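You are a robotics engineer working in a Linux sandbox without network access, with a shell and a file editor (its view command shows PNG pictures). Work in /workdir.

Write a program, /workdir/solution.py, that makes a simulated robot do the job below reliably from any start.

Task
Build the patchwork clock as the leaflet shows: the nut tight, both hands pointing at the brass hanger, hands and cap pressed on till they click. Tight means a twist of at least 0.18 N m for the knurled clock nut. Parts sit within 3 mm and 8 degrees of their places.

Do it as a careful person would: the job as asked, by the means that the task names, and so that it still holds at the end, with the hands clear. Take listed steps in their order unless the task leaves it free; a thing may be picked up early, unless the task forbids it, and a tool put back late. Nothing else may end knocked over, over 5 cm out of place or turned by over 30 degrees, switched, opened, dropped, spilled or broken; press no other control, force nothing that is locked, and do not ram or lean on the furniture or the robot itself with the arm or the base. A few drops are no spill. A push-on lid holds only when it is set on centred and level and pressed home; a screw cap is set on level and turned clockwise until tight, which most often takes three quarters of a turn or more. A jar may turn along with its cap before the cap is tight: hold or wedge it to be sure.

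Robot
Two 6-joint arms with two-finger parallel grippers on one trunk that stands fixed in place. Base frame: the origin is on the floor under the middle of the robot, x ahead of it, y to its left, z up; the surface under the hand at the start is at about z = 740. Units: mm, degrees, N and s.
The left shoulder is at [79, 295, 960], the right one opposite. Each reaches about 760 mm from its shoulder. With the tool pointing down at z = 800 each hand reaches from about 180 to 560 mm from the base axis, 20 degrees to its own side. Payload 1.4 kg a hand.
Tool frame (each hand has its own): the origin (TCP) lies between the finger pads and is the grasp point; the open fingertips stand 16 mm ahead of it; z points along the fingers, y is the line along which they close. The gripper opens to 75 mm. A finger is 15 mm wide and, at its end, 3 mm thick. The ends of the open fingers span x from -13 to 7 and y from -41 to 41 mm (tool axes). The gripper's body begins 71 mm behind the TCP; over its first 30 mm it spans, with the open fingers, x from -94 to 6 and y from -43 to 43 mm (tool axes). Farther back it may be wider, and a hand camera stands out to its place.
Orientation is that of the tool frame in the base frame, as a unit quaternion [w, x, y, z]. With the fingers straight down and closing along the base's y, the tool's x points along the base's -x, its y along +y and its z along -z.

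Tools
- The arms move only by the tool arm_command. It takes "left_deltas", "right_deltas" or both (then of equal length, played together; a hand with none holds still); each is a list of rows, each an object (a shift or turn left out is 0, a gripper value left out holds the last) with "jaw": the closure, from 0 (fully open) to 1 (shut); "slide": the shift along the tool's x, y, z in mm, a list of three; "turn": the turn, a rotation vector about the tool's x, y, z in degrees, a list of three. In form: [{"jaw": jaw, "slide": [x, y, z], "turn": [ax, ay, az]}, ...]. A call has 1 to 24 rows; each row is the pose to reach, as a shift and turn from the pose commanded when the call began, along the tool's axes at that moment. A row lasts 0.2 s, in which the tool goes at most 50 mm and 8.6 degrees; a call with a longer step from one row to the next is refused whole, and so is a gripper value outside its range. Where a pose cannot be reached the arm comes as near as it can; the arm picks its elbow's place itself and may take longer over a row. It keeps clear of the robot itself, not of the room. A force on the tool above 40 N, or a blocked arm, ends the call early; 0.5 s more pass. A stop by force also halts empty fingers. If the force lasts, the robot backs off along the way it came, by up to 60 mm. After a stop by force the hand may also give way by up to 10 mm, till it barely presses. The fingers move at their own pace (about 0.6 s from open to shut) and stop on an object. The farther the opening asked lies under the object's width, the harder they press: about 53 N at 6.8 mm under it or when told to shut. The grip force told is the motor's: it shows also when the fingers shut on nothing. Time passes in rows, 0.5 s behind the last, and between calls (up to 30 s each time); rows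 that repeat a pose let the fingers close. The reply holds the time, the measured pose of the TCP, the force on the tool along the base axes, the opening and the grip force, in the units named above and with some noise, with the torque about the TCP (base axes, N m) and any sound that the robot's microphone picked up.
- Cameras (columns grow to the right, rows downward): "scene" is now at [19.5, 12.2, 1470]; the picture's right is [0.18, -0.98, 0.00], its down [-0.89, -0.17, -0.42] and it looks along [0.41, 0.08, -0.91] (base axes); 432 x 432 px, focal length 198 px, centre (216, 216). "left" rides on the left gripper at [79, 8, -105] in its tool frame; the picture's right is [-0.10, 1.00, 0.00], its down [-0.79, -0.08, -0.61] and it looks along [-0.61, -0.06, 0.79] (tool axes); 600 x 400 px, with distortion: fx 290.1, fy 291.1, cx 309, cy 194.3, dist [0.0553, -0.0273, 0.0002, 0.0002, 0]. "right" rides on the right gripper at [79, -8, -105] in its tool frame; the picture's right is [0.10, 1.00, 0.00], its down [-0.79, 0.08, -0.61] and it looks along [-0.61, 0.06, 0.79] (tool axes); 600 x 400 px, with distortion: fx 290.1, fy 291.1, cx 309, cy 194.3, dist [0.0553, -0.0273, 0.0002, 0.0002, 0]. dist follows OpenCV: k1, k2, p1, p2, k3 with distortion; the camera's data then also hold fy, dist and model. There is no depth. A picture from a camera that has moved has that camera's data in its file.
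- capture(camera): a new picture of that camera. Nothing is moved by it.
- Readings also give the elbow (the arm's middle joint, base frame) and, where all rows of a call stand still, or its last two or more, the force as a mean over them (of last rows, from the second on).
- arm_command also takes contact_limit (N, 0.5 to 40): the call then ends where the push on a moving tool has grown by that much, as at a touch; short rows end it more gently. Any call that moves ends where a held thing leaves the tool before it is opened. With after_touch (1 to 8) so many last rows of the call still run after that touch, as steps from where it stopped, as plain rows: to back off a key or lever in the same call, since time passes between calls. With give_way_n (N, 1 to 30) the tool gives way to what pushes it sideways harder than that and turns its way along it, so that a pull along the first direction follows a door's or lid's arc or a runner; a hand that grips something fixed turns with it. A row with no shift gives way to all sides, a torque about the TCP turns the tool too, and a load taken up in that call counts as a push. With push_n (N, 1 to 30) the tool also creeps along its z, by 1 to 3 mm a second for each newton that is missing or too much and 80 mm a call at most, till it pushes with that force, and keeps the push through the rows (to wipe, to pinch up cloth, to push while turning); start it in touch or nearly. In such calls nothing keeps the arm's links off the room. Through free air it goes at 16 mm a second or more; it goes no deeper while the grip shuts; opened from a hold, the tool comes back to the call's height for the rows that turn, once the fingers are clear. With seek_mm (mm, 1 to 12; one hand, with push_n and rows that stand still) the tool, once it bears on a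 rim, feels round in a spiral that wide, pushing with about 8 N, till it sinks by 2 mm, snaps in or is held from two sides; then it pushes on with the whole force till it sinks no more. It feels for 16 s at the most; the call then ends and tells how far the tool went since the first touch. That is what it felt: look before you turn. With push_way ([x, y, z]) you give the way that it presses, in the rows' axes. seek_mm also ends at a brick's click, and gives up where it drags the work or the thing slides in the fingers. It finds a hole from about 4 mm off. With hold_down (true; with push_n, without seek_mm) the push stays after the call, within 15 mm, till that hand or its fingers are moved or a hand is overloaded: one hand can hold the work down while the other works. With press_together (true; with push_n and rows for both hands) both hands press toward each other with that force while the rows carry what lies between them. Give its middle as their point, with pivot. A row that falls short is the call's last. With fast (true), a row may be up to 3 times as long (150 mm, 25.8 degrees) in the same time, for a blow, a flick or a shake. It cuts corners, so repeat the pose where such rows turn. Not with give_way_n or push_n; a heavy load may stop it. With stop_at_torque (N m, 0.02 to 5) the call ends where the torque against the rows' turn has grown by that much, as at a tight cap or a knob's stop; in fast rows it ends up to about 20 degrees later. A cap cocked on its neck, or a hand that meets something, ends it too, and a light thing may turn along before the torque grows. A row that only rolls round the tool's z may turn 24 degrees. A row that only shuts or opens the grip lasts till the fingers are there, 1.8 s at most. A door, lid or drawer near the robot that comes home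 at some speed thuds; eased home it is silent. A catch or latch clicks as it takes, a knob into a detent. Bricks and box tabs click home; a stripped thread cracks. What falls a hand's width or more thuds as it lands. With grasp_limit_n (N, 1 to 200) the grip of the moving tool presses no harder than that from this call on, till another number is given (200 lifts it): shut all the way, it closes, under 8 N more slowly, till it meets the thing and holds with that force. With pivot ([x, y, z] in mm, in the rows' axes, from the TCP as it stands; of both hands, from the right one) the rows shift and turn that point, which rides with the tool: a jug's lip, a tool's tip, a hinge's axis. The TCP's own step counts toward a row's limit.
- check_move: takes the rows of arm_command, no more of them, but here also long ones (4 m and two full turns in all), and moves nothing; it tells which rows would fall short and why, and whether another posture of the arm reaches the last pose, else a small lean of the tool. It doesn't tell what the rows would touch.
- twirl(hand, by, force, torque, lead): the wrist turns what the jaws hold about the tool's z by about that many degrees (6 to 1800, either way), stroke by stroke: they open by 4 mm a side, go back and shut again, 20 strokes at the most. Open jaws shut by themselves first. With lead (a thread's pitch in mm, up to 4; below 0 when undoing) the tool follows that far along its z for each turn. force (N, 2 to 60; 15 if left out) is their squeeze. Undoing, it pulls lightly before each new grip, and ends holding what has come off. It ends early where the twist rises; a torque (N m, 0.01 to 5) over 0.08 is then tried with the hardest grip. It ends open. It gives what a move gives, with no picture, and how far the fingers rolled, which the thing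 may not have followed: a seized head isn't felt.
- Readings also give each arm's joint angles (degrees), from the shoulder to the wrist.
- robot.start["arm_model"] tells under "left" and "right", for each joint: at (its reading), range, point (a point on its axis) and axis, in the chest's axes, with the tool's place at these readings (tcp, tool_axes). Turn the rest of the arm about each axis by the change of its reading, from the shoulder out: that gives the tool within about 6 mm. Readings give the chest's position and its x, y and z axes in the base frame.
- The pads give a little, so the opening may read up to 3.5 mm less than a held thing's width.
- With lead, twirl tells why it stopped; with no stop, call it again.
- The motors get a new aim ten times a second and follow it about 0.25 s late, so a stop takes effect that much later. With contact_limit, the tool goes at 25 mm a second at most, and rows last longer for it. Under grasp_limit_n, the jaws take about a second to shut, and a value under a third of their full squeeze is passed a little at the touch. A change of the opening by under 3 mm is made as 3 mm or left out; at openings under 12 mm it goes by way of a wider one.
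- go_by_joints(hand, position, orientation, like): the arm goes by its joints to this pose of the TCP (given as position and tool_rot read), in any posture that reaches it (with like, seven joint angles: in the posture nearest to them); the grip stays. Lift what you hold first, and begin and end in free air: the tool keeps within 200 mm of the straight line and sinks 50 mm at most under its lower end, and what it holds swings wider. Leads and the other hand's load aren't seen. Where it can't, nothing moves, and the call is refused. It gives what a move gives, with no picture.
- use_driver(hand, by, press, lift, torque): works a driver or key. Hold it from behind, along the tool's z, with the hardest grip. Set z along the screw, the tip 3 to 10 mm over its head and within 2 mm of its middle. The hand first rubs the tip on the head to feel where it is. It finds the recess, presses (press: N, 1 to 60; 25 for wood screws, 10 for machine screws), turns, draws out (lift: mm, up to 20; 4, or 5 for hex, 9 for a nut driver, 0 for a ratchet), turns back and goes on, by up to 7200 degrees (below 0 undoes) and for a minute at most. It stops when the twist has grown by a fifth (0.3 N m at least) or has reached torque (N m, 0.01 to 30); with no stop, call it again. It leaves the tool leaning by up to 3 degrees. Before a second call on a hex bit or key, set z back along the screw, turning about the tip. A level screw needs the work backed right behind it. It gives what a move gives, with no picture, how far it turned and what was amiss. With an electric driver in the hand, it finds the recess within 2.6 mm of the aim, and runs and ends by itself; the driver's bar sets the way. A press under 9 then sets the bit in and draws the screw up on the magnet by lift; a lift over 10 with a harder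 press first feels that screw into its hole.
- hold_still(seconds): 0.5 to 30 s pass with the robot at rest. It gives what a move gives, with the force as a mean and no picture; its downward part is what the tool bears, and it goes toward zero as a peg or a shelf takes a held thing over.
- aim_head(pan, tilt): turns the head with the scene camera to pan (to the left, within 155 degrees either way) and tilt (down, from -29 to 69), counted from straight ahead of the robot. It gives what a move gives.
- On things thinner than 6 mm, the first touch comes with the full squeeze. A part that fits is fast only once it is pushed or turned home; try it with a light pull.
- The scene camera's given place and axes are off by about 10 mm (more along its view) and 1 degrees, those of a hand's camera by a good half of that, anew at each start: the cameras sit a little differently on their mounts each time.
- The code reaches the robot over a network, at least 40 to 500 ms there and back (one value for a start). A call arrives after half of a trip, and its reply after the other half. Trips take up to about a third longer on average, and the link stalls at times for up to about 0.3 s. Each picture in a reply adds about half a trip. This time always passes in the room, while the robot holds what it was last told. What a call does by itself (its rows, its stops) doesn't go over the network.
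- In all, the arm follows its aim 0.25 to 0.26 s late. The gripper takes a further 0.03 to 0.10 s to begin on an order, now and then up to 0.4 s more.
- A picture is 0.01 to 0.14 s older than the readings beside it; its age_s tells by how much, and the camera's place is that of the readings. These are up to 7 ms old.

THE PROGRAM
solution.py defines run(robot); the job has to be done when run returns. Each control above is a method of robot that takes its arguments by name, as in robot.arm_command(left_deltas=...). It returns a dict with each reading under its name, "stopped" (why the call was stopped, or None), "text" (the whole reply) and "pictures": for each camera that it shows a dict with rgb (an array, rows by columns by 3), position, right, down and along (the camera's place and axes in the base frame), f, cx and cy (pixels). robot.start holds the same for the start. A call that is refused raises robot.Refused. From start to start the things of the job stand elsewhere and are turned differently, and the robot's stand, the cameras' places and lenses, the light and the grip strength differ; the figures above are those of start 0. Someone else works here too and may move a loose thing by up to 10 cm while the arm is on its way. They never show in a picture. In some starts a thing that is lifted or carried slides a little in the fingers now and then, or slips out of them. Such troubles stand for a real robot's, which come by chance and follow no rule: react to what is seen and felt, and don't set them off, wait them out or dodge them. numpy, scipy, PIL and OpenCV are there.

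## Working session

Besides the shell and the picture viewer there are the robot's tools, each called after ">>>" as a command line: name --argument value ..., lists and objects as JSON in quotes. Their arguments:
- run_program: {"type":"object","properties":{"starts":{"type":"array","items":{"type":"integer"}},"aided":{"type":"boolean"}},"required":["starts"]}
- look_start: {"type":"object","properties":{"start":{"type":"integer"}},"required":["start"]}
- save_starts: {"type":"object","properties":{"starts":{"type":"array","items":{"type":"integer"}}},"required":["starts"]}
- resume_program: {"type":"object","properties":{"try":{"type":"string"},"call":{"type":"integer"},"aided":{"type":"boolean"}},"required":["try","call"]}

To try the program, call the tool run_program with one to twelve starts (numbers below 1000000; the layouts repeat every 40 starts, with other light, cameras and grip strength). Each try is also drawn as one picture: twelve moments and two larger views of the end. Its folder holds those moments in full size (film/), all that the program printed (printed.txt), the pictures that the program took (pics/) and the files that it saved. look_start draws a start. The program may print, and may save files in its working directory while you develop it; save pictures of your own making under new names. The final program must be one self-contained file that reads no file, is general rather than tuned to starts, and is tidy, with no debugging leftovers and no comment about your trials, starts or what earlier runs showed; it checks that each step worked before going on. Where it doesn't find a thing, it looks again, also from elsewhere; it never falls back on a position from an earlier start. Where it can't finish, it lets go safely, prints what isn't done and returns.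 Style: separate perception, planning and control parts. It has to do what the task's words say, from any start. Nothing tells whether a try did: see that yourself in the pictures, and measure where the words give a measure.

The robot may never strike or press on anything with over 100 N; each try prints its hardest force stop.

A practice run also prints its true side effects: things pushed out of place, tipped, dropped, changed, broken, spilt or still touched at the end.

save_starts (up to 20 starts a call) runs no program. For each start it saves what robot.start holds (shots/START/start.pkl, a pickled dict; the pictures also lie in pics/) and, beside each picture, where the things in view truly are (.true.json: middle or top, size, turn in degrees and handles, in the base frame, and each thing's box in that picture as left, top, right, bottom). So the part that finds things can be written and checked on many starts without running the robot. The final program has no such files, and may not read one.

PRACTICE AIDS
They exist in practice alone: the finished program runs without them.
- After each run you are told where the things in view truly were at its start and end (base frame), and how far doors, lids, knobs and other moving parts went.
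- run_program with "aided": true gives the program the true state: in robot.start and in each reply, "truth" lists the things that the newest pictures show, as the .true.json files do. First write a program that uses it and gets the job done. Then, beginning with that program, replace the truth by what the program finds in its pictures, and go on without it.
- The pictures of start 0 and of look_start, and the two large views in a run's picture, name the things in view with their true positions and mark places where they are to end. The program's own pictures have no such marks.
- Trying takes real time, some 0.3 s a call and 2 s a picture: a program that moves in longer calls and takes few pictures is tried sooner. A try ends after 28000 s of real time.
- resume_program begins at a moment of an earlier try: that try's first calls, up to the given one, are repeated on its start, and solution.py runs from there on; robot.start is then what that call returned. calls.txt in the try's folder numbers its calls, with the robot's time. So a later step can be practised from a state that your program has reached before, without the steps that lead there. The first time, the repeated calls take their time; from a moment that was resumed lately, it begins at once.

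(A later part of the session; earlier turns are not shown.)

```bash
cd /workdir && sed -n 290,551p src/d_planning.py
```

```text
def best_pair(starts, ends):
    cheapest = {}
    for end in ends:
        cheapest.setdefault((end.arm, end.grip), end)
    pairs = [(start, cheapest[start.arm, start.grip]) for start in starts if (start.arm, start.grip) in cheapest]
    return min(pairs, key=lambda pair: pair[0].cost + 2 * pair[1].cost, default=None)


def plan_relay(scene, part, starts, ends):
    """Where to set a part down so that one of the best grips for its seat can take it up."""
    def distinct(options, limit):
        chosen = {}
        for option in options:
            chosen.setdefault((option.arm, option.grip), option)
        return list(chosen.values())[:limit]

    kind, heights = part.kind, Heights(scene.solids([part]), 8)
    ends = distinct([end for end in ends if end.cost < ends[0].cost + 3], 3)
    starts = distinct([start for start in starts if start.arm is ends[0].arm], 2) + distinct(starts, 3)

    def awkwardness(spot, room):
        return (sum(abs(flat_distance(spot, s.arm.kin.base) - 350) for s in (starts[-1], ends[0]))
                + 0.3 * flat_distance(spot, part.pose.p) - 3 * min(room, 45))

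    best = None
    for count, (spot, _) in enumerate(sorted(scene.free_spots(part), key=lambda s: awkwardness(*s))[:150]):
        if best and count > 10:
            break
        poses = [level_pose(spot, yaw) for yaw in range(0, 360, 20) if flat_distance(spot, part.pose.p) > 15
                 or abs(wrap(yaw - part.pose.yaw)) > 25 and not kind.is_round]
        for group in [poses] if kind.is_round else [[pose] for pose in poses]:
            downs, ups = ([(Stance(scene, s.arm, kind, pose, s.grip), s) for s in side for pose in group]
                          for side in (starts, ends))
            downs, ups = ([(here.cost + there.cost, here, there) for here, there in side
                           if here.cost < np.inf and here.is_clear(heights, here.grip.opening)]
                          for side in (downs, ups))
            if downs and ups:
                (down_cost, down, start), (up_cost, _, _) = (min(side, key=lambda o: o[0]) for side in (downs, ups))
                if best is None or down_cost + 2 * up_cost < best.cost:
                    best = Plan(part, start, down, None, down_cost + 2 * up_cost)
    return best


def plan_righting(scene, part, starts, reserved=()):
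    """Where to set down a part that lies anyhow, turned as near to upright as the hand can lean."""
    kind, heights = part.kind, Heights(scene.solids([part]), 8)
    options = [(start.cost + 0.25 * abs(lean) + 0.4 * tilt + 0.6 * max(tilt - 35, 0), index, lean)
               for index, start in enumerate(starts) for lean in range(-35, 41, 5)
               for tilt in [abs(wrap(start.grip.lean - lean))]]
    spots = scene.free_spots(part, reserved)
    for cost, index, lean in sorted(options)[:40]:
        start = starts[index]
        arm, grip = start.arm, start.grip
        turned = Pose(R=rot_y(-lean) @ TOOL_DOWN @ grip.tool.R.T)
        pads = (turned @ grip.tool)(np.vstack(finger_points(PAD_OUTLINE, grip.span)))
        turned = turned.raised(-np.vstack([pads, *kind.at(turned)])[:, 2].min())
        spots.sort(key=lambda s: abs(flat_distance(s[0], arm.kin.base) - 330) + 0.3 * flat_distance(s[0], part.pose.p)
                   - 3 * min(s[1], 45))
        poses = [level_pose(spot, yaw) @ turned for spot, _ in spots[:12] for yaw in range(0, 360, 30)]
        downs = stances(scene, [arm], kind, poses, [grip], heights)
        if downs:
            return Plan(part, start, downs[0], None, cost)
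    return None


def plan_clearing(scene, arms, part):
    """A carry that takes away a neighbour which keeps the hand from a part."""
    near = [other for other in scene.loose if other is not part and flat_distance(other.pose.p, part.pose.p) < 190]
    for others in [[other] for other in near] + list(itertools.combinations(near, 2)):
        for stance in pick_stances(scene, arms, part, others)[:1]:
            return plan_righting(scene, others[0], pick_stances(scene, arms, others[0]), [stance.tool(PALM.mean(0))])
    return None


def plan_carry(scene, arms, parts, seats):
    """The next carry for these alike parts and their free seats; None if there is no way."""
    starts = {part: pick_stances(scene, arms, part) for part in parts}
    for part in parts:
        if not starts[part]:
            plan = plan_clearing(scene, arms, part)
        else:
            plan = None if part.on_table else plan_righting(scene, part, starts[part])
        if plan:
            return plan
    parts = [part for part in parts if part.on_table]
    if not parts:
        return None
    ends = {seat: seat_stances(scene, arms, parts[0].kind, seat) for seat in seats}
    options = []
    for part in filter(starts.get, parts):
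        for seat in filter(ends.get, seats):
            relay_cost = starts[part][0].cost + 2 * ends[seat][0].cost + RELAY_COST
            options.append((relay_cost - 2 * ends[seat][0].cost, part, seat, None))
            pair = best_pair(starts[part], ends[seat])
            if pair:
                options.append((pair[0].cost + 2 * (pair[1].cost - ends[seat][0].cost), part, seat, pair))

    def with_the_rest(option):
        rest = [other[0] for other in options if other[1] is not option[1] and other[2] is not option[2]]
        return 1.01 * option[0] + min(rest, default=0)

    for cost, part, seat, pair in sorted(options, key=with_the_rest):
        plan = Plan(part, *pair, seat, cost) if pair else plan_relay(scene, part, starts[part], ends[seat])
        if plan:
            return plan
    return next(filter(None, (plan_righting(scene, part, starts[part]) for part in parts)), None)


def plan_shift(scene, arms):
    """A better place for a plate that is hard to reach or crowds a part, and the parts to clear away first."""
    now = scene.level_plate
    parts = [(part, np.vstack(part.kind.at(part.pose))[:, :2]) for part in scene.loose if part.on_table]
    hanger = now.R[:2, 0] * 108

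    def crowded(place, gap):
        return [part for part, points in parts
                if np.linalg.norm(points - place, axis=1).min() < PLATE_RADIUS + gap
                or np.linalg.norm(points - place - hanger, axis=1).min() < 12 + gap]

    stuck = crowded(now.p[:2], 2)

    def cost(place, gap=12):
        stretch = min(flat_distance(place, arm.kin.base) for arm in arms) - PRESS_REACH
        return (max(place[0] - 470, 320 - place[0], abs(place[1]) - 250, 0 if scene.unfinished()[0].is_petal else stretch, 0)
                + 0.15 * flat_distance(place, now.p) + sum(60 if part in stuck else 25 for part in crowded(place, gap)))

    if cost(now.p[:2], 2) < 22:
        return None, []
    best = min((now.p[:2] + [x, y] for x in range(-120, 81, 5) for y in range(-120, 121, 10) if np.hypot(x, y) >= 20),
               key=cost)
    if cost(best) > cost(now.p[:2], 2) - 15:
        return None, []
    return np.r_[best, FACE_HEIGHT], [part for part in crowded(best, 12) if part not in stuck]


def plan_slide(scene, arms, place):
    """The stance from which the plate can be slid to a place, held by its shaft or by the medallion on it."""
    span, tips = (2 * SHAFT_STEPS[-1][0], 18.0) if scene.free_seats(MEDALLION) else (2 * MEDALLION.radius, 15.0)
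    heights, options = Heights([solid for kind, seat in scene.built if kind.is_hand
                                for solid in kind.at(scene.level_plate @ seat)], 2), []
    for arm, lean, pose in itertools.product(arms, range(-20, 41, 10), turns_of(NUT, scene.level_plate, 30)):
        grip = Grip(((0, 0), 90, span), lean, tips)
        pair = [Stance(scene, arm, NUT, at, grip) for at in (pose, Pose(place, pose.R))]
        if pair[0].is_clear(heights, grip.opening):
            options.append((pair[0].cost + pair[1].cost, pair[0]))
    cost, start = min(options, key=lambda option: option[0])
    return start if cost < np.inf else None


def plan_press(scene, arms, kind):
    """The stance in which both fingertips stand on top of a part on the shaft, on either side of the shaft."""
    def cost(stance):
        command = stance.q + stance.arm.wind_up(FINGERTIP, -HARDEST_PUSH * UP, q=stance.q)
        return stance.cost + abs(stance.grip.lean) + 0.5 * max(10 - body_clearance(stance.arm.kin, command), 0)

    span = 2.0 if kind is CAP else 2 * kind.hole + 3
    grips = [Grip(((0, 0), 90, span), lean, kind.height) for lean in (-5, 0, 5, 10)]
    found = stances(scene, arms, kind, turns_of(NUT, scene.level_plate @ SEATS[kind][0]), grips,
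                    Heights([s for part in scene.loose for s in part.kind.at(part.pose)], 3), span)
    return min(found, key=cost, default=None)


def plan_strokes(scene, arms):
    """The stance from which the nut can be turned clockwise the farthest, and by how many degrees."""
    heights, best = Heights(scene.solids(bare=True), 1), (-np.inf, None, 0)
    seat = scene.level_plate.raised(NUT_GRIP_HEIGHT)
    for arm, grip in itertools.product(arms, GRIPS[NUT]):
        ring = [Stance(scene, arm, NUT, seat @ level_pose([0, 0, 0], -yaw), grip) for yaw in range(0, 360, 10)]
        good = [s.cost < 25 and s.cramp < 8 and arm.kin.margin(s.q) > 9 and s.is_clear(heights, 40) for s in ring]
        for first in np.flatnonzero(good):
            run = [ring[first]]
            while len(run) < 19 and good[(first + len(run)) % 36]:
                if abs(ring[(first + len(run)) % 36].q - run[-1].q).max() > 25:
                    break
                run.append(ring[(first + len(run)) % 36])
            worth = 10 * len(run) - 2 * abs(grip.lean) - 2 * np.mean([stance.cost for stance in run])
            if worth > best[0] and len(run) > 3:
                best = (worth, run[0], 10 * (len(run) - 1))
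    return best[1:]


class Search:
    """Where a seat's mouth may truly lie around the place at which it is seen, given the strokes that missed it.

    clearance: by how much the mouth is wider than what goes into it, a side; span: how far out the strokes end.
    """

    def __init__(self, clearance, span):
        steps = np.linspace(-3, 3, 41)
        self.spots = np.array([[x, y] for x in steps for y in steps])
        self.clearance, self.span = clearance, span
        self.odds = 1 / (1 + np.square(self.spots).sum(1) / 1.5) ** 3
        self.pull = 1.2                                 # the friction (N) that a stroke has to overcome
        self.start = self.end = None

    def passed(self, start, end):
        """How surely a stroke finds the mouth, for each place where it may lie."""
        stroke = (end - start)[:2]
        along = np.clip((self.spots - start[:2]) @ stroke / (stroke @ stroke + 1e-6), 0, 1)
        return ramp(self.clearance - np.linalg.norm(start[:2] + np.outer(along, stroke) - self.spots, axis=1), 0, 0.8)

    def next_stroke(self, here, handy):
        """The best shift from where the last stroke has ended; strokes along the handy way go the truest."""
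        def promise(end):
            stroke = (end - here)[:2]
            return (self.odds @ self.passed(here, end)) * (1 + abs(stroke @ handy[:2]) / (np.linalg.norm(stroke) + 1))

        if self.start is not None:
            self.odds *= 1 - 0.75 * self.passed(self.start, here)
            shortfall = (self.end - here)[:2] @ (self.end - self.start)[:2] / flat_distance(self.end, self.start)
            self.pull = np.clip(self.pull + 0.15 * shortfall, 0.4, 2.6)
        self.start, self.end = here, max((self.span * rot_z(angle)[:, 0] for angle in range(0, 360, 8)), key=promise)
        return (self.end - here)[:2]


def view_poses(scene, arm, target, distance, lowest):
    """Tool poses, with their joints, from which a point shows in the free upper part of the picture."""
    found = []
    for lean in range(-20, 51, 10):
        for roll in range(-90, 91, 30):
            for aside in (-20, 0, 20):
                R = rot_z(bearing(target - arm.kin.base)) @ rot_x(aside) @ rot_y(-lean) @ rot_z(roll) @ TOOL_DOWN
                tool = Pose(target - distance * R @ SIGHT_LINE - R @ arm.mount.p, R)
                q = arm.kin.inverse(tool)
                if (arm.kin.margin(q) > 8 and tool.p[2] > lowest and body_clearance(arm.kin, q) > 25
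                        and 190 < tool.p[0] < scene.safe_x and -90 < -arm.kin.sign * tool.p[1] < SAFE_Y - 50
                        and wrist_sideways(arm.kin, q) < SAFE_Y + 20):
                    slant = np.degrees(np.arccos(-(R @ SIGHT_LINE)[2]))
                    found.append((slant + 0.25 * abs(roll) + 0.3 * abs(aside), tool, q))
    return [(tool, q) for _, tool, q in sorted(found, key=lambda f: f[0])]


def varied(poses, count, trait):
    """Of (tool, joints) pairs, the first and those that differ the most from it and from each other in a trait."""
    chosen = poses[:1]
    while len(chosen) < min(count, len(poses)):
        chosen.append(max(poses, key=lambda pose: min(np.linalg.norm(trait(*pose) - trait(*c)) for c in chosen)))
    return [tool for tool, _ in sorted(chosen, key=lambda pose: pose[1][5])]


def air_path(scene, arm, goal, load):
    """Joint waypoints to a tool pose that keep the gripper, and the points of its load, over everything."""
    kin, start = arm.kin, arm.tool
    corners = [start, goal]
    if flat_distance(start.p, goal.p) > 110 or min(start.p[0], goal.p[0]) < 235:
        corners[1:1] = [pose.shifted([np.clip(x, 300, scene.safe_x) - x, 0, 0])
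                        for pose, x in ((pose, pose(FINGERTIP)[0]) for pose in (start, goal))]
    joints = [arm.q] + [kin.nearest(pose, FINGERTIP) for pose in corners[1:]]
    poses = []
    for a, b, qa, qb in zip(corners, corners[1:], joints, joints[1:]):
        steps = int(max(np.linalg.norm(a.p - b.p) / 20, abs(qb - qa).max() / 6)) + 1
        for share in np.linspace(0, 1, steps + 1)[bool(poses):]:
            pose = kin.forward(qa + (qb - qa) * share)
            poses.append(pose.shifted(a(FINGERTIP) + (b(FINGERTIP) - a(FINGERTIP)) * share - pose(FINGERTIP)))
    heights = Heights(scene.solids(), 22)
    cloud = np.vstack([gripper_cloud(arm.opening), *load])
    need = np.array([max(14 - heights.clearance(pose(cloud)), 0) for pose in poses])
    apart = abs(np.subtract.outer(np.arange(len(poses)), np.arange(len(poses))))
    lift = np.maximum(need - 12 * np.maximum(apart - 2, 0), 0).max(1)
    poses = ([poses[0].raised(h) for h in np.arange(8, lift[0], 8)] + [p.raised(h) for p, h in zip(poses, lift)]
             + [poses[-1].raised(h) for h in np.arange(0, lift[-1], 8)[::-1]])
    return [kin.nearest(pose, FINGERTIP) for pose in poses]
```

```bash
cd /workdir && cat src/e_control.py
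```

```text
# ======================================================================== control


class Trouble(Exception):
    """A step did not go as planned."""


class Stopped(Trouble):
    """The robot ended a move early."""


class Moved(Trouble):
    """A loose part is not where it was seen."""


class Arm:
    """One arm, driven joint by joint so that friction and springiness can be made up for."""

    FRICTION = np.array([0.4, 0.33, 0.33, 0.65, 0.7, 0.62])     # degrees by which an unloaded joint trails its command
    LINK_MASSES = np.array([1.0, 1.0, 1.2])                     # kg: upper arm, forearm and hand
    STIFFNESS = np.array([80.0, 80, 80, 10, 10, 10])            # N m per radian
    LEAST_STEP = np.array([0.55, 0.7, 0.8, 0.65, 0.6, 0.6])     # the least by which each is sure to break loose
    YIELD = 0.2                                                 # mm for each N that the readings sink beyond the fingers
    PLAY = 0.12                                                 # degrees lost between a motor and its link
    BASE, SHOULDER, PITCH = TRIMMERS = [0, 1, 3]                # the joints that make the fine moves

    def __init__(self, robot, side):
        self.robot, self.side, self.kin = robot, side, Kinematics(side)
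        self.sounds = ""
        self.note(robot.start)
        picture = robot.start["pictures"][side]
        axes = nearest_rotation(np.column_stack([picture["right"], picture["down"], picture["along"]]))
        self.mount = self.kin.as_read(self.reading).inverse() @ Pose(picture["position"], axes)
        self.white = table_colour(picture["rgb"])
        self.command = self.reading.copy()
        self.in_step = False                                    # whether self.command is known to be the robot's
        self.way = np.zeros(6)                                  # the way each joint was last driven
        self.bias = np.zeros(6)                                 # command less reading where a joint is slack
        self.lag = np.zeros(6)                                  # how much more than its friction it trails in a move
        self.step_lag = np.full(6, -0.05)                       # and in a short step

    def note(self, reply):
        """Takes the readings of a reply; the joint angles are refined by the finer reading of the tool's pose."""
        side, kin = self.side, self.kin
        q = kin.joints_from_reading(reply[side + "_joint angles"])
        error = kin.as_read(q).step_to(Pose(reply[side + "_position"], from_quaternion(reply[side + "_tool_rot"])))
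        weight = np.repeat([10.0, 20.0], 3)
        rows = np.vstack([kin.jacobian(q) * weight[:, None], 25 * np.eye(6)])
        self.reading = q + np.linalg.lstsq(rows, np.r_[error * weight, np.zeros(6)], rcond=None)[0]
        self.opening = float(np.clip(reply[side + "_grip_width"], 0, FULL_OPENING))
        self.force = np.array(reply.get(side + "_mean force", reply[side + "_wrist_force"]))
        self.torque = np.array(reply[side + "_ft_torque"])
        self.sounds += reply.get("text", "")

    @property
    def q(self):
        return self.reading + self.kin.offsets

    @property
    def tool(self):
        return self.kin.forward(self.q)

    @property
    def slack(self):
        """The command under which no joint pushes either way."""
        return self.reading + self.bias

    @property
    def twist_felt(self):
        """The clockwise twist (N m) beyond the last joint's friction: the lesser of two ways to reckon it."""
        spring = np.radians(self.command - self.slack)[5] * self.STIFFNESS[5]
        return min(spring, self.torque[2]) - np.radians(self.FRICTION[5]) * self.STIFFNESS[5]

    @property
    def heard_click(self):
        return "snap" in self.sounds or "click" in self.sounds

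    def friction(self, q=None):
        """Degrees by which each joint trails its command; the shoulder and the elbow the more, the more they bear."""
        tool, points, axes = self.kin.chain(self.q if q is None else q)
        middles = (points[[1, 2, 4]] + [points[2], points[3], tool.p]) / 2
        moments = [self.LINK_MASSES[j - 1:] @ np.cross(axes[j], middles[j - 1:] - points[j])[:, 2] for j in (1, 2)]
        return self.FRICTION + np.r_[0, 0.0012 * np.abs(moments), 0, 0, 0]

    def look(self):
        reply = self.robot.capture(camera=self.side)
        self.sounds += reply["text"]
        return View(reply["pictures"][self.side], self.reading, self.tool, self.mount, self.opening, self.white)

    @staticmethod
    def row(change):
        return {"slide": change.p.tolist(), "turn": to_rotvec(change.R).tolist()}

    def rows_through(self, commands):
        """The commands, with as many between them as keep each row within the robot's limits."""
        kin, rows = self.kin, [self.command]
        for command in np.clip(commands, kin.low - [0, 0, 6, 1, 1, 1], kin.high + 1):
            for count in itertools.count(int((abs(command - rows[-1]) / [8, 8, 8, 6, 6, 8]).max()) + 1):
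                between = np.linspace(rows[-1], command, count + 1)
                poses = [kin.forward(q) for q in between]
                steps = np.array([a.step_to(b) for a, b in zip(poses, poses[1:])]).reshape(-1, 2, 3)
                if (np.linalg.norm(steps, axis=2) < [43, 7.7]).all():
                    break
            rows += list(between[1:])
        return rows[1:]

    def send(self, commands, jaw=None, **options):
        """Plays joint commands as rows of tool poses."""
        while len(commands):
            commands, origin = self.rows_through(commands), self.kin.as_read(self.command).inverse()
            rows, commands = commands[:24], commands[24:]
            deltas = [self.row(origin @ self.kin.as_read(row)) for row in rows]
            if jaw is not None:
                deltas[0]["jaw"] = float(jaw)
            try:
                reply = self.robot.arm_command(**{self.side + "_deltas": deltas}, **options)
            except self.robot.Refused as refusal:
                raise Trouble(f"a move of the {self.side} arm was refused: {refusal}")
            self.note(reply)
            self.command = rows[-1]
            if reply["stopped"]:
                self.command, self.way, self.in_step = self.slack, np.zeros(6), False
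                raise Stopped(f"the {self.side} arm stopped: {reply['stopped']}")
            if "out of reach" in reply["text"]:
                self.get_in_step()
            if "leant on" in reply["text"]:
                raise Trouble(f"the {self.side} arm has touched something")

    def can_reach(self, tools, opening):
        """Asks the robot whether its body leaves the way clear to these poses, coming from farther out."""
        origin = self.kin.as_read(self.command).inverse()
        way = [Pose([340, tools[0].p[1], 900], tools[0].R), *tools]
        rows = [self.row(origin @ self.kin.as_read(self.kin.inverse(tool) - self.kin.offsets)) for tool in way]
        rows[0]["jaw"] = 1 - opening / FULL_OPENING
        return "robot's body" not in self.robot.check_move(**{self.side + "_deltas": rows})["text"]

    def get_in_step(self):
        """Gives the arm an absolute command for where it stands, so that its command is known again."""
        self.command, self.way = np.clip(self.slack, self.kin.low + 1, self.kin.high - 1), np.zeros(6)
        pose = self.kin.as_read(self.command)
        try:
            self.note(self.robot.go_by_joints(hand=self.side, position=pose.p.tolist(), orientation=to_quaternion(pose.R),
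                                              like=self.kin.reading_from_joints(self.command)))
            self.in_step = True
        except self.robot.Refused:
            self.in_step = False

    def lead(self, path):
        """Commands, a row for each joint waypoint, that lead each joint by its friction and the wrist by a row."""
        at, commands = self.reading, []
        first = command = np.clip(self.command, self.slack - self.friction(), self.slack + self.friction())
        for q in path:
            goal = q - self.kin.offsets
            moves = abs(goal - at) > 0.08
            self.way = np.where(moves, np.sign(goal - at), self.way)
            at = np.where(moves, goal, at)
            command = np.where(moves, goal + self.bias + self.way * (self.friction(q) + self.lag), command)
            commands.append(command)
        commands = np.array([first] + commands)
        commands[:-1, 3:] = commands[1:, 3:]
        return list(commands)

    def learn(self, lag, error, gain):
        """Shares the error of each driven joint out between its bias and its lag."""
        self.bias[:] = np.clip(self.bias + gain / 2 * error, -0.5, 0.5)
        lag[:] = np.clip(lag + gain / 2 * self.way * error, -0.35, 0.35)

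    def follow(self, path, rest=3, jaw=None, learning=True):
        before, commands = self.reading, self.lead(path)
        self.send(commands + commands[-1:] * rest, jaw)
        if rest >= 3 and learning:
            error = np.clip(self.command - self.slack - self.way * (self.friction() + self.lag), -0.4, 0.4)
            self.learn(self.lag, error * ((self.reading - before) * self.way > 0.5), 0.3)

    def line(self, goal, step=5.0, free=True):
        """Takes the tool straight to a pose, by so many millimetres a row; free: whether it is sure to touch nothing."""
        start = self.tool
        change = start.step_to(goal)
        turns = self.kin.nearest(goal, FINGERTIP) - self.q
        count = int(max(np.linalg.norm(change[:3]), 4 * abs(turns[:5]).max(), abs(turns[5])) / step) + 1
        self.follow([self.kin.nearest(start.nudged(change * share), FINGERTIP)
                     for share in np.linspace(0, 1, count + 1)[1:]], learning=free)

    def relax(self):
        self.send([self.slack] * 2)
        self.way = np.zeros(6)

    def rise(self, height, rest=3):
        """Lets go of any push and goes straight up, gently at first."""
        start = self.tool
        heights = [h for h in (1, 2.5, 5, 8) if h < height] + list(np.arange(12, height, 7)) + [height]
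        path = [self.kin.nearest(start.raised(h), FINGERTIP) for h in heights]
        self.relax()
        self.follow(path, rest)

    def step(self, turns, ways):
        """Turns joints a little, each arriving the given way, if need be after backing off. The rest stay slack."""
        slack, goal, friction = self.slack, self.reading + turns, self.friction()
        run_up = np.maximum(self.LEAST_STEP - turns * ways, 0)
        backs = (run_up > 0) & (ways != 0)
        backs[self.SHOULDER] &= ways[self.SHOULDER] > 0
        away = slack - backs * ways * (np.maximum(run_up, self.LEAST_STEP) + friction + self.lag)
        there = slack + turns + ways * (friction + self.step_lag)
        self.send([away] * (2 if backs.any() else 1) + [there] * 4 + [slack + turns])
        self.way = ways
        self.learn(self.step_lag, np.clip(goal - self.reading, -0.3, 0.3) * abs(ways), 0.4)

    def trims(self, point, place):
        """The turns of the trimming joints that take a point on the tool to a place, and the shift by each degree."""
        here, turns = self.tool(point), np.zeros(6)
        rates = self.kin.jacobian(self.q, here)[:3]
        turns[self.TRIMMERS] = np.linalg.solve(rates[:, self.TRIMMERS], place - here)
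        return turns, rates

    def misses(self, point, place):
        """For each joint, its share in how far a point on the tool would miss a place if the shoulder lowered it."""
        turns, rates = self.trims(point, place)
        lowering = rates[:, self.SHOULDER] / rates[2, self.SHOULDER]
        return abs(turns) * np.linalg.norm(rates - np.outer(lowering, rates[2]), axis=0)

    def poise(self, point, place, gaps, tolerance, retreat=UP):
        """Hovers so that the shoulder alone will land a point of the tool on a place.

        gaps: the least and the greatest height over it; retreat: the way in which there is room to back off.
        """
        learnt = self.bias.copy(), self.step_lag.copy()
        for leeway in [0] * 5 + [0.3, 0.3, 0.6, 1, 1.5, 1.5]:
            turns, rates = self.trims(point, place)
            drop = -rates[2, self.SHOULDER]
            gap, ways = turns[self.SHOULDER] * drop, np.zeros(6)
            if gaps[0] - leeway <= gap <= gaps[1] + leeway:
                ways = np.where(np.asarray(retreat) @ rates > 0, -1.0, 1.0)
                ways *= self.misses(point, place) > tolerance + leeway
                if not ways.any():
                    return
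            else:
                turns[self.SHOULDER] -= np.mean(gaps) / drop
                ways[self.SHOULDER] = np.sign(turns[self.SHOULDER])
            self.step(turns * abs(ways), ways)
        self.bias, self.step_lag = learnt
        raise Trouble(f"something is in the way of the {self.side} hand")

    def sink(self, point, height):
        """Lowers a point on the tool to a height, or against what stops it, by the shoulder alone."""
        here, start = self.tool(point), self.slack
        self.way = np.eye(6)[self.SHOULDER]
        start += self.way * (self.friction() + self.lag)
        goal = start + self.way * (height - here[2]) / self.kin.jacobian(self.q, here)[2, self.SHOULDER]
        self.send(list(np.linspace(start, goal, int(abs(height - here[2]) / 3) + 2)) + [goal] * 2)

    def wind_up(self, point, force, torque=(0, 0, 0), q=None):
        """By how much each joint's command must lead for a point on the tool to push (N) and twist (N m) so hard."""
        q = self.q if q is None else q
        J = self.kin.jacobian(q, self.kin.forward(q)(point))
        return np.degrees((np.degrees(J[:3].T @ force) / 1000 + J[3:].T @ torque) / self.STIFFNESS)

    def ease_to(self, goal, rows=3):
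        self.send(list(np.linspace(self.command, goal, rows + 1)[1:]) + [goal] * 2)

    def drag(self, point, shift, pull):
        """Slides a point of the tool over what it rests on, pressing lightly, against a friction of so many N."""
        turns, _ = self.trims(point, self.tool(point) + shift)
        self.way = np.sign(turns)
        self.way[self.SHOULDER] = -1 if turns[self.SHOULDER] < -0.15 else 1
        turns[[self.BASE, self.PITCH]] += self.PLAY * self.way[[self.BASE, self.PITCH]]
        resting = self.slack + self.wind_up(point, -2.0 * UP)
        eased = resting - self.friction() * np.eye(6)[self.SHOULDER]
        goal = (resting + turns + self.wind_up(point, pull * shift / np.linalg.norm(shift))
                + self.way * (self.friction() + self.lag))
        self.send([eased] + list(np.linspace(eased, goal, 4)) + [goal] * 2)

    def wiggle(self, point, push):
        """Presses a point of the tool down and sways it round, so that what has caught in a mouth slides in."""
        self.way = np.eye(6)[self.SHOULDER]
        pressing = self.slack + self.wind_up(point, -push * UP) + self.way * self.friction()
        sways = np.array([self.wind_up(point, 2.0 * rot_z(angle)[:, 0]) for angle in range(0, 480, 60)])
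        driven = [self.BASE, self.PITCH]
        sways[:, driven] *= 1 + self.FRICTION[driven] / abs(sways[:, driven]).max(0)
        self.send([(self.command + pressing) / 2, pressing, *(pressing + sways), pressing, pressing])

    def press(self, point, force, torque=(0, 0, 0), rows=3):
        spring = self.wind_up(point, force, torque)
        self.way = np.sign(spring) * (abs(spring) > 0.3)
        self.ease_to(self.slack + spring + np.clip(spring, -0.5, 0.5) * [0, 1, 1, 0, 0, 0], rows)

    def let_up(self, point):
        """Takes a hard push off gradually."""
        self.press(point, -3 * UP, rows=6)

    def twist(self, point, angle, push=0.0, end=None, **options):
        """Turns the tool about the upright through a point on it, which pushes down; end: the pose to arrive in."""
        end = end or self.tool.swung(point, angle)
        path = [self.kin.nearest(end.swung(point, -left), point)
                for left in np.linspace(angle, 0, int(abs(angle) / 7) + 2)[1:]]
        commands = [command + self.wind_up(point, -push * UP, q=q)
                    for command, q in zip(self.lead(path), [self.q] + path)]
        self.send(commands + commands[-1:] * 2, **options)

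    def open(self, opening):
        self.send([self.command] * 2, 1 - min(opening, FULL_OPENING) / FULL_OPENING)

    def squeeze(self, force):
        self.send([self.command] * 4, 1, grasp_limit_n=force)
```

```bash
cd /workdir && sed -n 1,380p src/f_task.py
```

```text
# ======================================================================== the job


class Hold:
    """A part in the fingers: its pose on the tool, and how surely its height there is known."""

    def __init__(self, arm, part, grip, pose, height_spread):
        self.arm, self.part, self.kind, self.grip = arm, part, part.kind, grip
        self.pose = self.expected = pose
        self.height_spread, self.width, self.agreement = height_spread, arm.opening, 0.0

    @property
    def is_empty(self):
        return self.arm.opening < 0.55 * self.width

    @property
    def where(self):
        return self.arm.tool @ self.pose

    def tool_for(self, pose):
        return pose @ self.pose.inverse()

    def correct_height(self, error):
        """Takes a height found by touch. The camera can only have erred along its line of sight."""
        sight = self.pose.p - self.arm.mount.p
        self.pose = self.expected = self.pose.shifted(sight * error / (self.arm.tool.R[2] @ sight))
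        self.height_spread = 0.25

    def fit(self, view, behind, start, spread, reaches):
        start = view.tool @ start
        closing, up = view.tool.R[:, 1], start.R[:, 2]
        axes = nearest_rotation(np.column_stack([np.cross(closing, up), closing, up]))
        return fit_part(view, self.kind, start, spread, behind, reaches, axes)

    def measure(self, view, behind=()):
        """Refits the part in the fingers, allowing for its having slid; behind: solids that may hide some of it."""
        spin = 0.1 if self.kind.is_round else 4
        fit = self.fit(view, behind, self.expected, [1.5, 0.6, self.height_spread, 0.7, 1.5, spin], (4, 3, 2))
        if fit.agreement < max(0.8 * self.agreement, 0.5):
            starts = [Pose([x, 0, z]) @ self.pose for x in (-5, 0, 5) for z in (0, 5)]
            slid = max((self.fit(view, behind, start, [4, 0.6, 3, 2, 8, 2 * spin], (9, 5, 3, 2)) for start in starts),
                       key=lambda f: f.agreement)
            if slid.agreement > fit.agreement + 0.1:
                fit, self.expected, self.height_spread = slid, view.tool.inverse() @ slid.pose, 1.5
        if fit.agreement < 0.35:
            raise Trouble(f"the {self.kind.name} does not show in the fingers")
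        self.pose, self.agreement = view.tool.inverse() @ fit.pose, max(fit.agreement, 0.9 * self.agreement)


class Builder:
    """Builds the clock step by step, checking each step in the hand cameras' pictures."""

    NUT_PRESS = 14.0                    # N; pressed down so hard, the plate does not turn along with the nut
    NUT_TWIST = 0.3                     # N m, well over what counts as tight
    GRIPPED_PUSH = 28                   # N; about here a part slides in the fingers
    HAND_SKEW = 8.0                     # degrees by which a hand may miss the hanger
    TURNS = 9                           # the most that are spent on one part
    LANDINGS = 4                        # how often a part is brought down on its seat before it is gripped anew

    def __init__(self, robot):
        self.arms = [Arm(robot, side) for side in ("left", "right")]
        self.scene = Scene()
        self.hold = None
        self.haven = None               # where the held part can be put back
        self.last_seen = None           # where to begin looking for a part that has gone missing

    # ---------------------------------------------------------------- moving about

    def travel(self, arm, tool, opening=None):
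        load = [filled(self.hold.pose(s), 3) for s in self.hold.kind.solids] if self.hold else []
        if not arm.in_step:
            arm.get_in_step()
        jaw = None if opening is None else 1 - opening / FULL_OPENING
        arm.follow(air_path(self.scene, arm, tool, load), jaw=jaw)

    def park(self, arm):
        home = Pose([250, -380 * arm.kin.sign, 930], TOOL_DOWN)
        if np.linalg.norm(arm.tool.p - home.p) > 25:
            self.travel(arm, home, FULL_OPENING)

    def use(self, arm):
        for other in self.arms:
            if other is not arm:
                self.park(other)
                other.in_step = False       # a stop of one arm resets the other's command too

    # ---------------------------------------------------------------- finding things

    def look_at(self, arm, target, distance):
        poses = view_poses(self.scene, arm, np.array(target, float), distance, 860)
        if not poses:
            return None
        self.use(arm)
        self.travel(arm, poses[0][0], FULL_OPENING)
        return arm.look()

    def sweep(self, arm, shift=0.0):
        """Pictures of this arm's half of the table."""
        targets = [(x, 420) for x in (220, 350, 490, 660)] + [(x, 120) for x in (660, 490, 350, 220)]
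        views = [self.look_at(arm, [x + shift, -arm.kin.sign * (y + shift), TABLE_HEIGHT], max(340, x - 200))
                 for x, y in targets]
        return [view for view in views if view]

    def take_stock(self):
        """Looks over the table, calibrates both arms on the plate and lists the parts."""
        scene, views, under_hands = self.scene, {}, [arm.tool.p for arm in self.arms]
        for arm in self.arms:
            views[arm] = self.sweep(arm)
            arm.white = np.median([table_colour(view.raw) for view in views[arm]], axis=0)
            arm.mount = fit_fingers(views[arm][:3], arm.mount)
            views[arm] = [View(v.picture, v.reading, v.tool, arm.mount, v.opening, arm.white) for v in views[arm]]
        for _ in range(3):
            if self.calibrate(views):
                break
            views = {arm: self.sweep(arm, 45) for arm in self.arms}
        else:
            raise Trouble("the plate is nowhere to be seen")
        self.list_parts([view for arm in self.arms for view in views[arm]], KINDS)
        scene.spread = np.float32([*under_hands, *(part.pose.p for part in scene.loose), *scene.plate(PLATE_DISC)])[:, :2].copy()

    def calibrate(self, views):
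        """Finds the plate in each arm's pictures and adds more of it; tells whether these agree on the arms' errors.

        The arm that looks first also looks last, so that it shows if the plate is moved in between.
        """
        scene, shots, sightings = self.scene, [], []
        found = [find_plate(view, [450, 0], 320) for arm in self.arms for view in views[arm]]
        if not any(found):
            return False
        scene.plate = max(filter(None, found), key=lambda fit: fit.points).pose
        for arm in self.arms[::-1]:
            poses = [pose for distance in (260, 330, 420, 500)
                     for pose in view_poses(scene, arm, scene.level_plate.p, distance, 870)[:25]]
            shots += [(arm, tool) for tool in varied(poses, 6, lambda tool, q: q * [2, 1, 1, 1, 1.5, 0.5])]
        for arm, tool in shots + shots[2:3]:
            self.use(arm)
            self.travel(arm, tool)
            views[arm].append(arm.look())
        for arm, view in ((arm, view) for arm in self.arms for view in views[arm]):
            fit = find_plate(view, scene.plate.p, 130)
            if fit and fit.agreement > 0.6 and fit.visible > 0.5:
                fit.pose = nearest_hour(fit.pose, scene.plate.yaw)
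                sightings.append((arm, view, fit))
        models, plate, agreeing = calibrate(self.arms, sightings)
        if (len(agreeing) < len(sightings) - 1 or any((abs(kin.offsets) > 7 * kin.OFFSET_SPREADS).any() for kin in models)
                or any(sum(arm is seen_by for seen_by, _, _ in agreeing) < 4 for arm in self.arms)
                or any(view is views[self.arms[-1]][-1] for _, view, _ in set(sightings) - set(agreeing))):
            return False
        hanger = sum(hanger_votes(view, fit.pose) for _, view, fit in agreeing).argmax()
        scene.plate = plate @ Pose(R=PETAL_SEATS[hanger].R)
        for arm, kin in zip(self.arms, models):
            arm.kin = kin
            for view in views[arm]:
                view.place(kin.forward(view.reading + kin.offsets), arm.mount)
        return True

    def list_parts(self, views, kinds):
        """Adds the likeliest sightings of these kinds to the loose parts, as many as are missing."""
        scene = self.scene
        for kind, pose in gather_sightings(views, kinds, scene.level_plate, scene.plate_solids()):
            if scene.missing(kind) and all(flat_distance(pose.p, part.pose.p) > 20 for part in scene.loose):
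                scene.loose.append(Part(kind, pose))

    def look_around(self, target, count=3):
        """Pictures of a place from several sides."""
        for arm in sorted(self.arms, key=lambda arm: flat_distance(arm.kin.base, target)):
            poses = [pose for distance in (270, 340, 430)
                     for pose in view_poses(self.scene, arm, target, distance, 860)[:30]]
            if len(poses) > 3:
                self.use(arm)
                views = []
                for tool in varied(poses, count, lambda tool, q: tool.R @ SIGHT_LINE):
                    self.travel(arm, tool, FULL_OPENING)
                    views.append(arm.look())
                return views
        return []

    def inspect(self, kind, place):
        """Looks closely around a place for missing parts of a kind, however they lie."""
        scene, views = self.scene, self.look_around(place)
        for pose in find_strays(views, kind, scene.alike(kind))[:scene.missing(kind)]:
            pose = right_side_up(views, kind, pose, UP if self.last_seen is None else self.last_seen.R[:, 2])
            if pose.tilt < 20 and pose(kind.middle)[2] < TABLE_HEIGHT + kind.height / 2 + 3.5:
                pose = level_pose([*pose.p[:2], TABLE_HEIGHT], pose.yaw)
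            seats = [seat for seat in scene.free_seats(kind) if np.linalg.norm(scene.plate(seat.p) - pose.p) < 7
                     and self.shows_seated(self.plate_sightings(views), kind, seat)]
            if seats:
                scene.built.append((kind, seats[0]))
            else:
                scene.loose.append(Part(kind, pose))
        self.list_parts(views, [kind])

    def search(self, kind):
        """Finds the missing parts of a kind: where something was last lost, on the plate, or anywhere else."""
        scene = self.scene
        for place in (self.last_seen, scene.level_plate):
            if scene.missing(kind) and place is not None:
                self.inspect(kind, np.array([*place.p[:2], TABLE_HEIGHT + 15]))
        self.last_seen = None
        for shift, arm in itertools.product((0, 45), self.arms):
            if scene.missing(kind):
                views = self.sweep(arm, shift)
                self.list_parts(views, [kind])
                for pose in find_strays(views, kind, scene.alike(kind))[:3]:
                    if scene.missing(kind):
                        self.inspect(kind, pose.p)
        if not any(part.kind is kind for part in scene.loose) and scene.free_seats(kind):
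            raise Trouble(f"the {kind.name} is nowhere to be seen")

    def review_plate(self):
        """Finds the plate anew and strikes off the parts that no longer sit on it."""
        scene = self.scene
        for _ in range(2):
            views = self.look_around(scene.level_plate.p)
            plate = plate_in_views(views, scene.plate, scene.built)
            if plate is None:
                continue
            before, scene.plate = scene.plate, plate
            if flat_distance(before.p, scene.plate.p) < 30:
                sightings = self.plate_sightings(views)
                for kind, seat in scene.doubtful():
                    if sightings and not self.shows_seated(sightings, kind, seat) and kind not in scene.fast:
                        scene.built.remove((kind, seat))
                        scene.skews.pop(kind, None)
                return
        raise Trouble("the plate is nowhere to be seen")

    def plate_sightings(self, views):
        """The pictures that show the plate, each with the plate's pose as seen in it."""
        scene = self.scene
        fits = [refit_plate(view, scene.level_plate, scene.built) for view in views]
        return [(view, fit.pose) for view, fit in zip(views, fits) if fit.agreement > 0.5]

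    def shows_seated(self, sightings, kind, seat):
        """Whether a sighting shows a part on its seat; for a petal, half of them must. Notes how well a hand points."""
        scene, skews = self.scene, []
        slack = 0 if kind.is_petal or kind in scene.fast else (FREE_DROPS[kind] - seat.p[2]) / 2
        for view, plate in sightings:
            pose = plate @ seat.raised(slack)
            seen = seated_pose(view, kind, pose, scene.screens(plate, kind, pose, view.camera.p))
            if seen is not None:
                skews.append(wrap(seen.yaw - pose.yaw))
        if skews and kind.is_hand:
            scene.skews[kind] = float(np.median(skews))
        return len(skews) >= max(kind.is_petal * len(sightings) / 2, 1)

    def check_seat(self, arm, kind, seat):
        """Makes sure, from above a part that the arm has just left, that it sits in its place."""
        view = arm.look()
        self.sight_plate(view)
        if not self.shows_seated([(view, self.scene.plate)], kind, seat) and kind not in self.scene.fast:
            raise Trouble(f"the {kind.name} does not seem to sit in its place")

    def sight_part(self, arm, part):
        """Finds a part from the pose in which the arm hovers over it."""
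        view, known = arm.look(), part.pose
        self.last_seen = known
        if part.on_table:
            fits = find_parts(view, part.kind, TABLE_HEIGHT, lambda p: flat_distance(p, known.p) < 130)
            fits = [fit for fit in fits if all(flat_distance(fit.pose.p, other.pose.p) > 20
                                               for other in self.scene.loose if other is not part)]
        else:
            fits = [fit_part(view, part.kind, known, [6, 6, 2, 5, 5, 6], (), (10, 6, 3, 2))]
            fits = [fit for fit in fits if fit.agreement > 0.35]
        if not fits:
            self.scene.loose.remove(part)
            raise Moved(f"the {part.kind.name} is no longer there")
        pose = min(fits, key=lambda fit: flat_distance(fit.pose.p, known.p)).pose
        if not part.on_table:
            part.pose, change = pose, known.step_to(pose)
            if np.linalg.norm(change[:3]) > 8 or np.linalg.norm(change[3:]) > 10:
                raise Moved(f"the {part.kind.name} has moved")
            return pose
        part.pose = level_pose([*pose.p[:2], TABLE_HEIGHT], known.yaw if part.kind.is_round else pose.yaw)
        if shows_slot(view, part.kind, part.kind.overturned(pose)) > 0.5:
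            part.pose = part.kind.overturned(part.pose)
            raise Moved(f"the {part.kind.name} lies upside down")
        if flat_distance(pose.p, known.p) > 15 or abs(wrap(part.pose.yaw - known.yaw)) > 8:
            raise Moved(f"the {part.kind.name} has moved")
        return Pose(pose.p, part.pose.R)

    def sight_plate(self, view, near=False):
        """Refits the plate as this arm sees it now."""
        scene = self.scene
        others = self.hold.kind.at(view.tool @ self.hold.pose) if self.hold else []
        fits = []
        if near:
            fits.append(fit_plate(view, scene.plate, [2, 2, 1.5, 0.3, 0.3, 0.5], scene.built, others, (5, 3, 2)))
        if not fits or fits[0].agreement < 0.7:
            fits.append(refit_plate(view, scene.level_plate, scene.built, others))
        fit = max(fits, key=lambda fit: fit.agreement)
        if fit.agreement < 0.5 or fit.points < 40:
            raise Trouble("the plate is not where it was")
        scene.plate = fit.pose

    def observe(self, near=True):
        """One picture for both the held part and the plate."""
        hold, view = self.hold, self.hold.arm.look()
        self.sight_plate(view, near)
        hold.measure(view, self.scene.screens(self.scene.plate, hold.kind, hold.where, view.camera.p))

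    # ---------------------------------------------------------------- taking up and setting down

    def straddle(self, arm, kind, pose, grip):
        """Lands the open fingertips on the table, centred on a small part, and gives that part's pose."""
        for _ in range(3):
            goal = (pose @ grip.tool).raised(-grip.tips)(FINGERTIP)
            arm.poise(FINGERTIP, goal, (1.0, 5.0), 0.7)
            arm.sink(FINGERTIP, goal[2] - 4)
            view = arm.look()
            table = arm.tool(np.vstack(finger_points(PAD_OUTLINE, arm.opening)))[:, 2].min()
            start = Pose(view.on_plane(view.project(pose.p), table)[0], pose.R)
            fit = fit_part(view, kind, start, [2, 2, 0.1, 0.3, 0.3, 0.1 if kind.is_round else 2], (), (5, 3, 2))
            pose = fit.pose if fit.agreement > 0.45 else start
            miss = arm.tool.inverse()((pose @ grip.tool).raised(-grip.tips)(FINGERTIP))
            if abs(miss[0]) < 1.2:
                break
        return pose

    def pick(self, part, stance):
        arm, grip, kind = stance.arm, stance.grip, part.kind
        part.pose = stance.pose             # a round part counts as turned the way it is gripped
        self.use(arm)
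        self.travel(arm, stance.hover, grip.opening)
        pose = self.sight_part(arm, part)
        tool = pose @ grip.tool
        away = UP - tool.R[:, 1] * tool.R[2, 1]
        rise = np.vstack(kind.at(pose))[:, 2].max() + 6 - tool(PAD_OUTLINE)[:, 2].min()
        arm.line(tool.shifted(away * max(rise, kind.height + 4)), 7)
        fit = fit_part(arm.look(), kind, pose, [3, 3, kind.depth_spread, 0.3, 0.3, 0.1 if kind.is_round else 3], (), (8, 4, 2))
        if fit.visible > 0.5:
            if fit.agreement < (0.45 if part.on_table else 0.25):
                raise Moved(f"the {kind.name} has moved")
            pose = fit.pose
        tool = pose @ grip.tool
        arm.line(tool.shifted(6 * away), 3)
        self.scene.loose.remove(part)
        by_touch = part.on_table and not kind.is_petal
        if by_touch:
            pose = self.straddle(arm, kind, pose, grip)
        elif grip.exact:
            arm.poise(FINGERTIP, tool(FINGERTIP), (-1.0, 1.0), 1.0)
        else:
            arm.poise(FINGERTIP, tool(FINGERTIP), (-1.2, 2.2), 1.5)
        arm.squeeze(20 if kind.is_petal or kind is MEDALLION else 200)
        if not grip.span - (5 if grip.exact else 22) < arm.opening < grip.span + (2 if grip.exact else 12):
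            raise Trouble(f"the fingers missed the {kind.name}")
        held = arm.tool.inverse() @ pose
        held.p[1] = grip.tool.inverse().p[1]
        self.hold = Hold(arm, part, grip, held, 0.25 if by_touch else 1.0)
        if fit.visible > 0.8 and part.on_table and not by_touch:
            self.hold.measure(arm.look())
            self.hold.expected = self.hold.pose
        arm.rise(24, 1)

    def release(self, gap=8.0):
        hold, self.hold = self.hold, None
        self.last_seen = hold.where
        hold.arm.relax()
        hold.arm.open(hold.width + gap)
        hold.arm.rise(HOVER)

    def set_down(self, pose, blindly=False):
        """Puts the held part on the table. Unless it was seen to sit well in the fingers, it must be found anew."""
        hold, arm = self.hold, self.hold.arm
        self.travel(arm, hold.tool_for(pose.raised(24)))
        if not blindly:
            hold.measure(arm.look())
        arm.line(hold.tool_for(pose.raised(5 if blindly else 3)))
        arm.sink(hold.pose.p, pose.p[2] - 5)
        if not blindly:
            self.scene.loose.append(Part(hold.kind, level_pose([*hold.where.p[:2], TABLE_HEIGHT], hold.where.yaw)))
        self.release(12)

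    # ---------------------------------------------------------------- fitting parts

    def feel_for(self, search, point, mouth, depth, strokes):
        """Slides a point of the held part to and fro on a rim; tells whether it sank into the mouth beside it.
```

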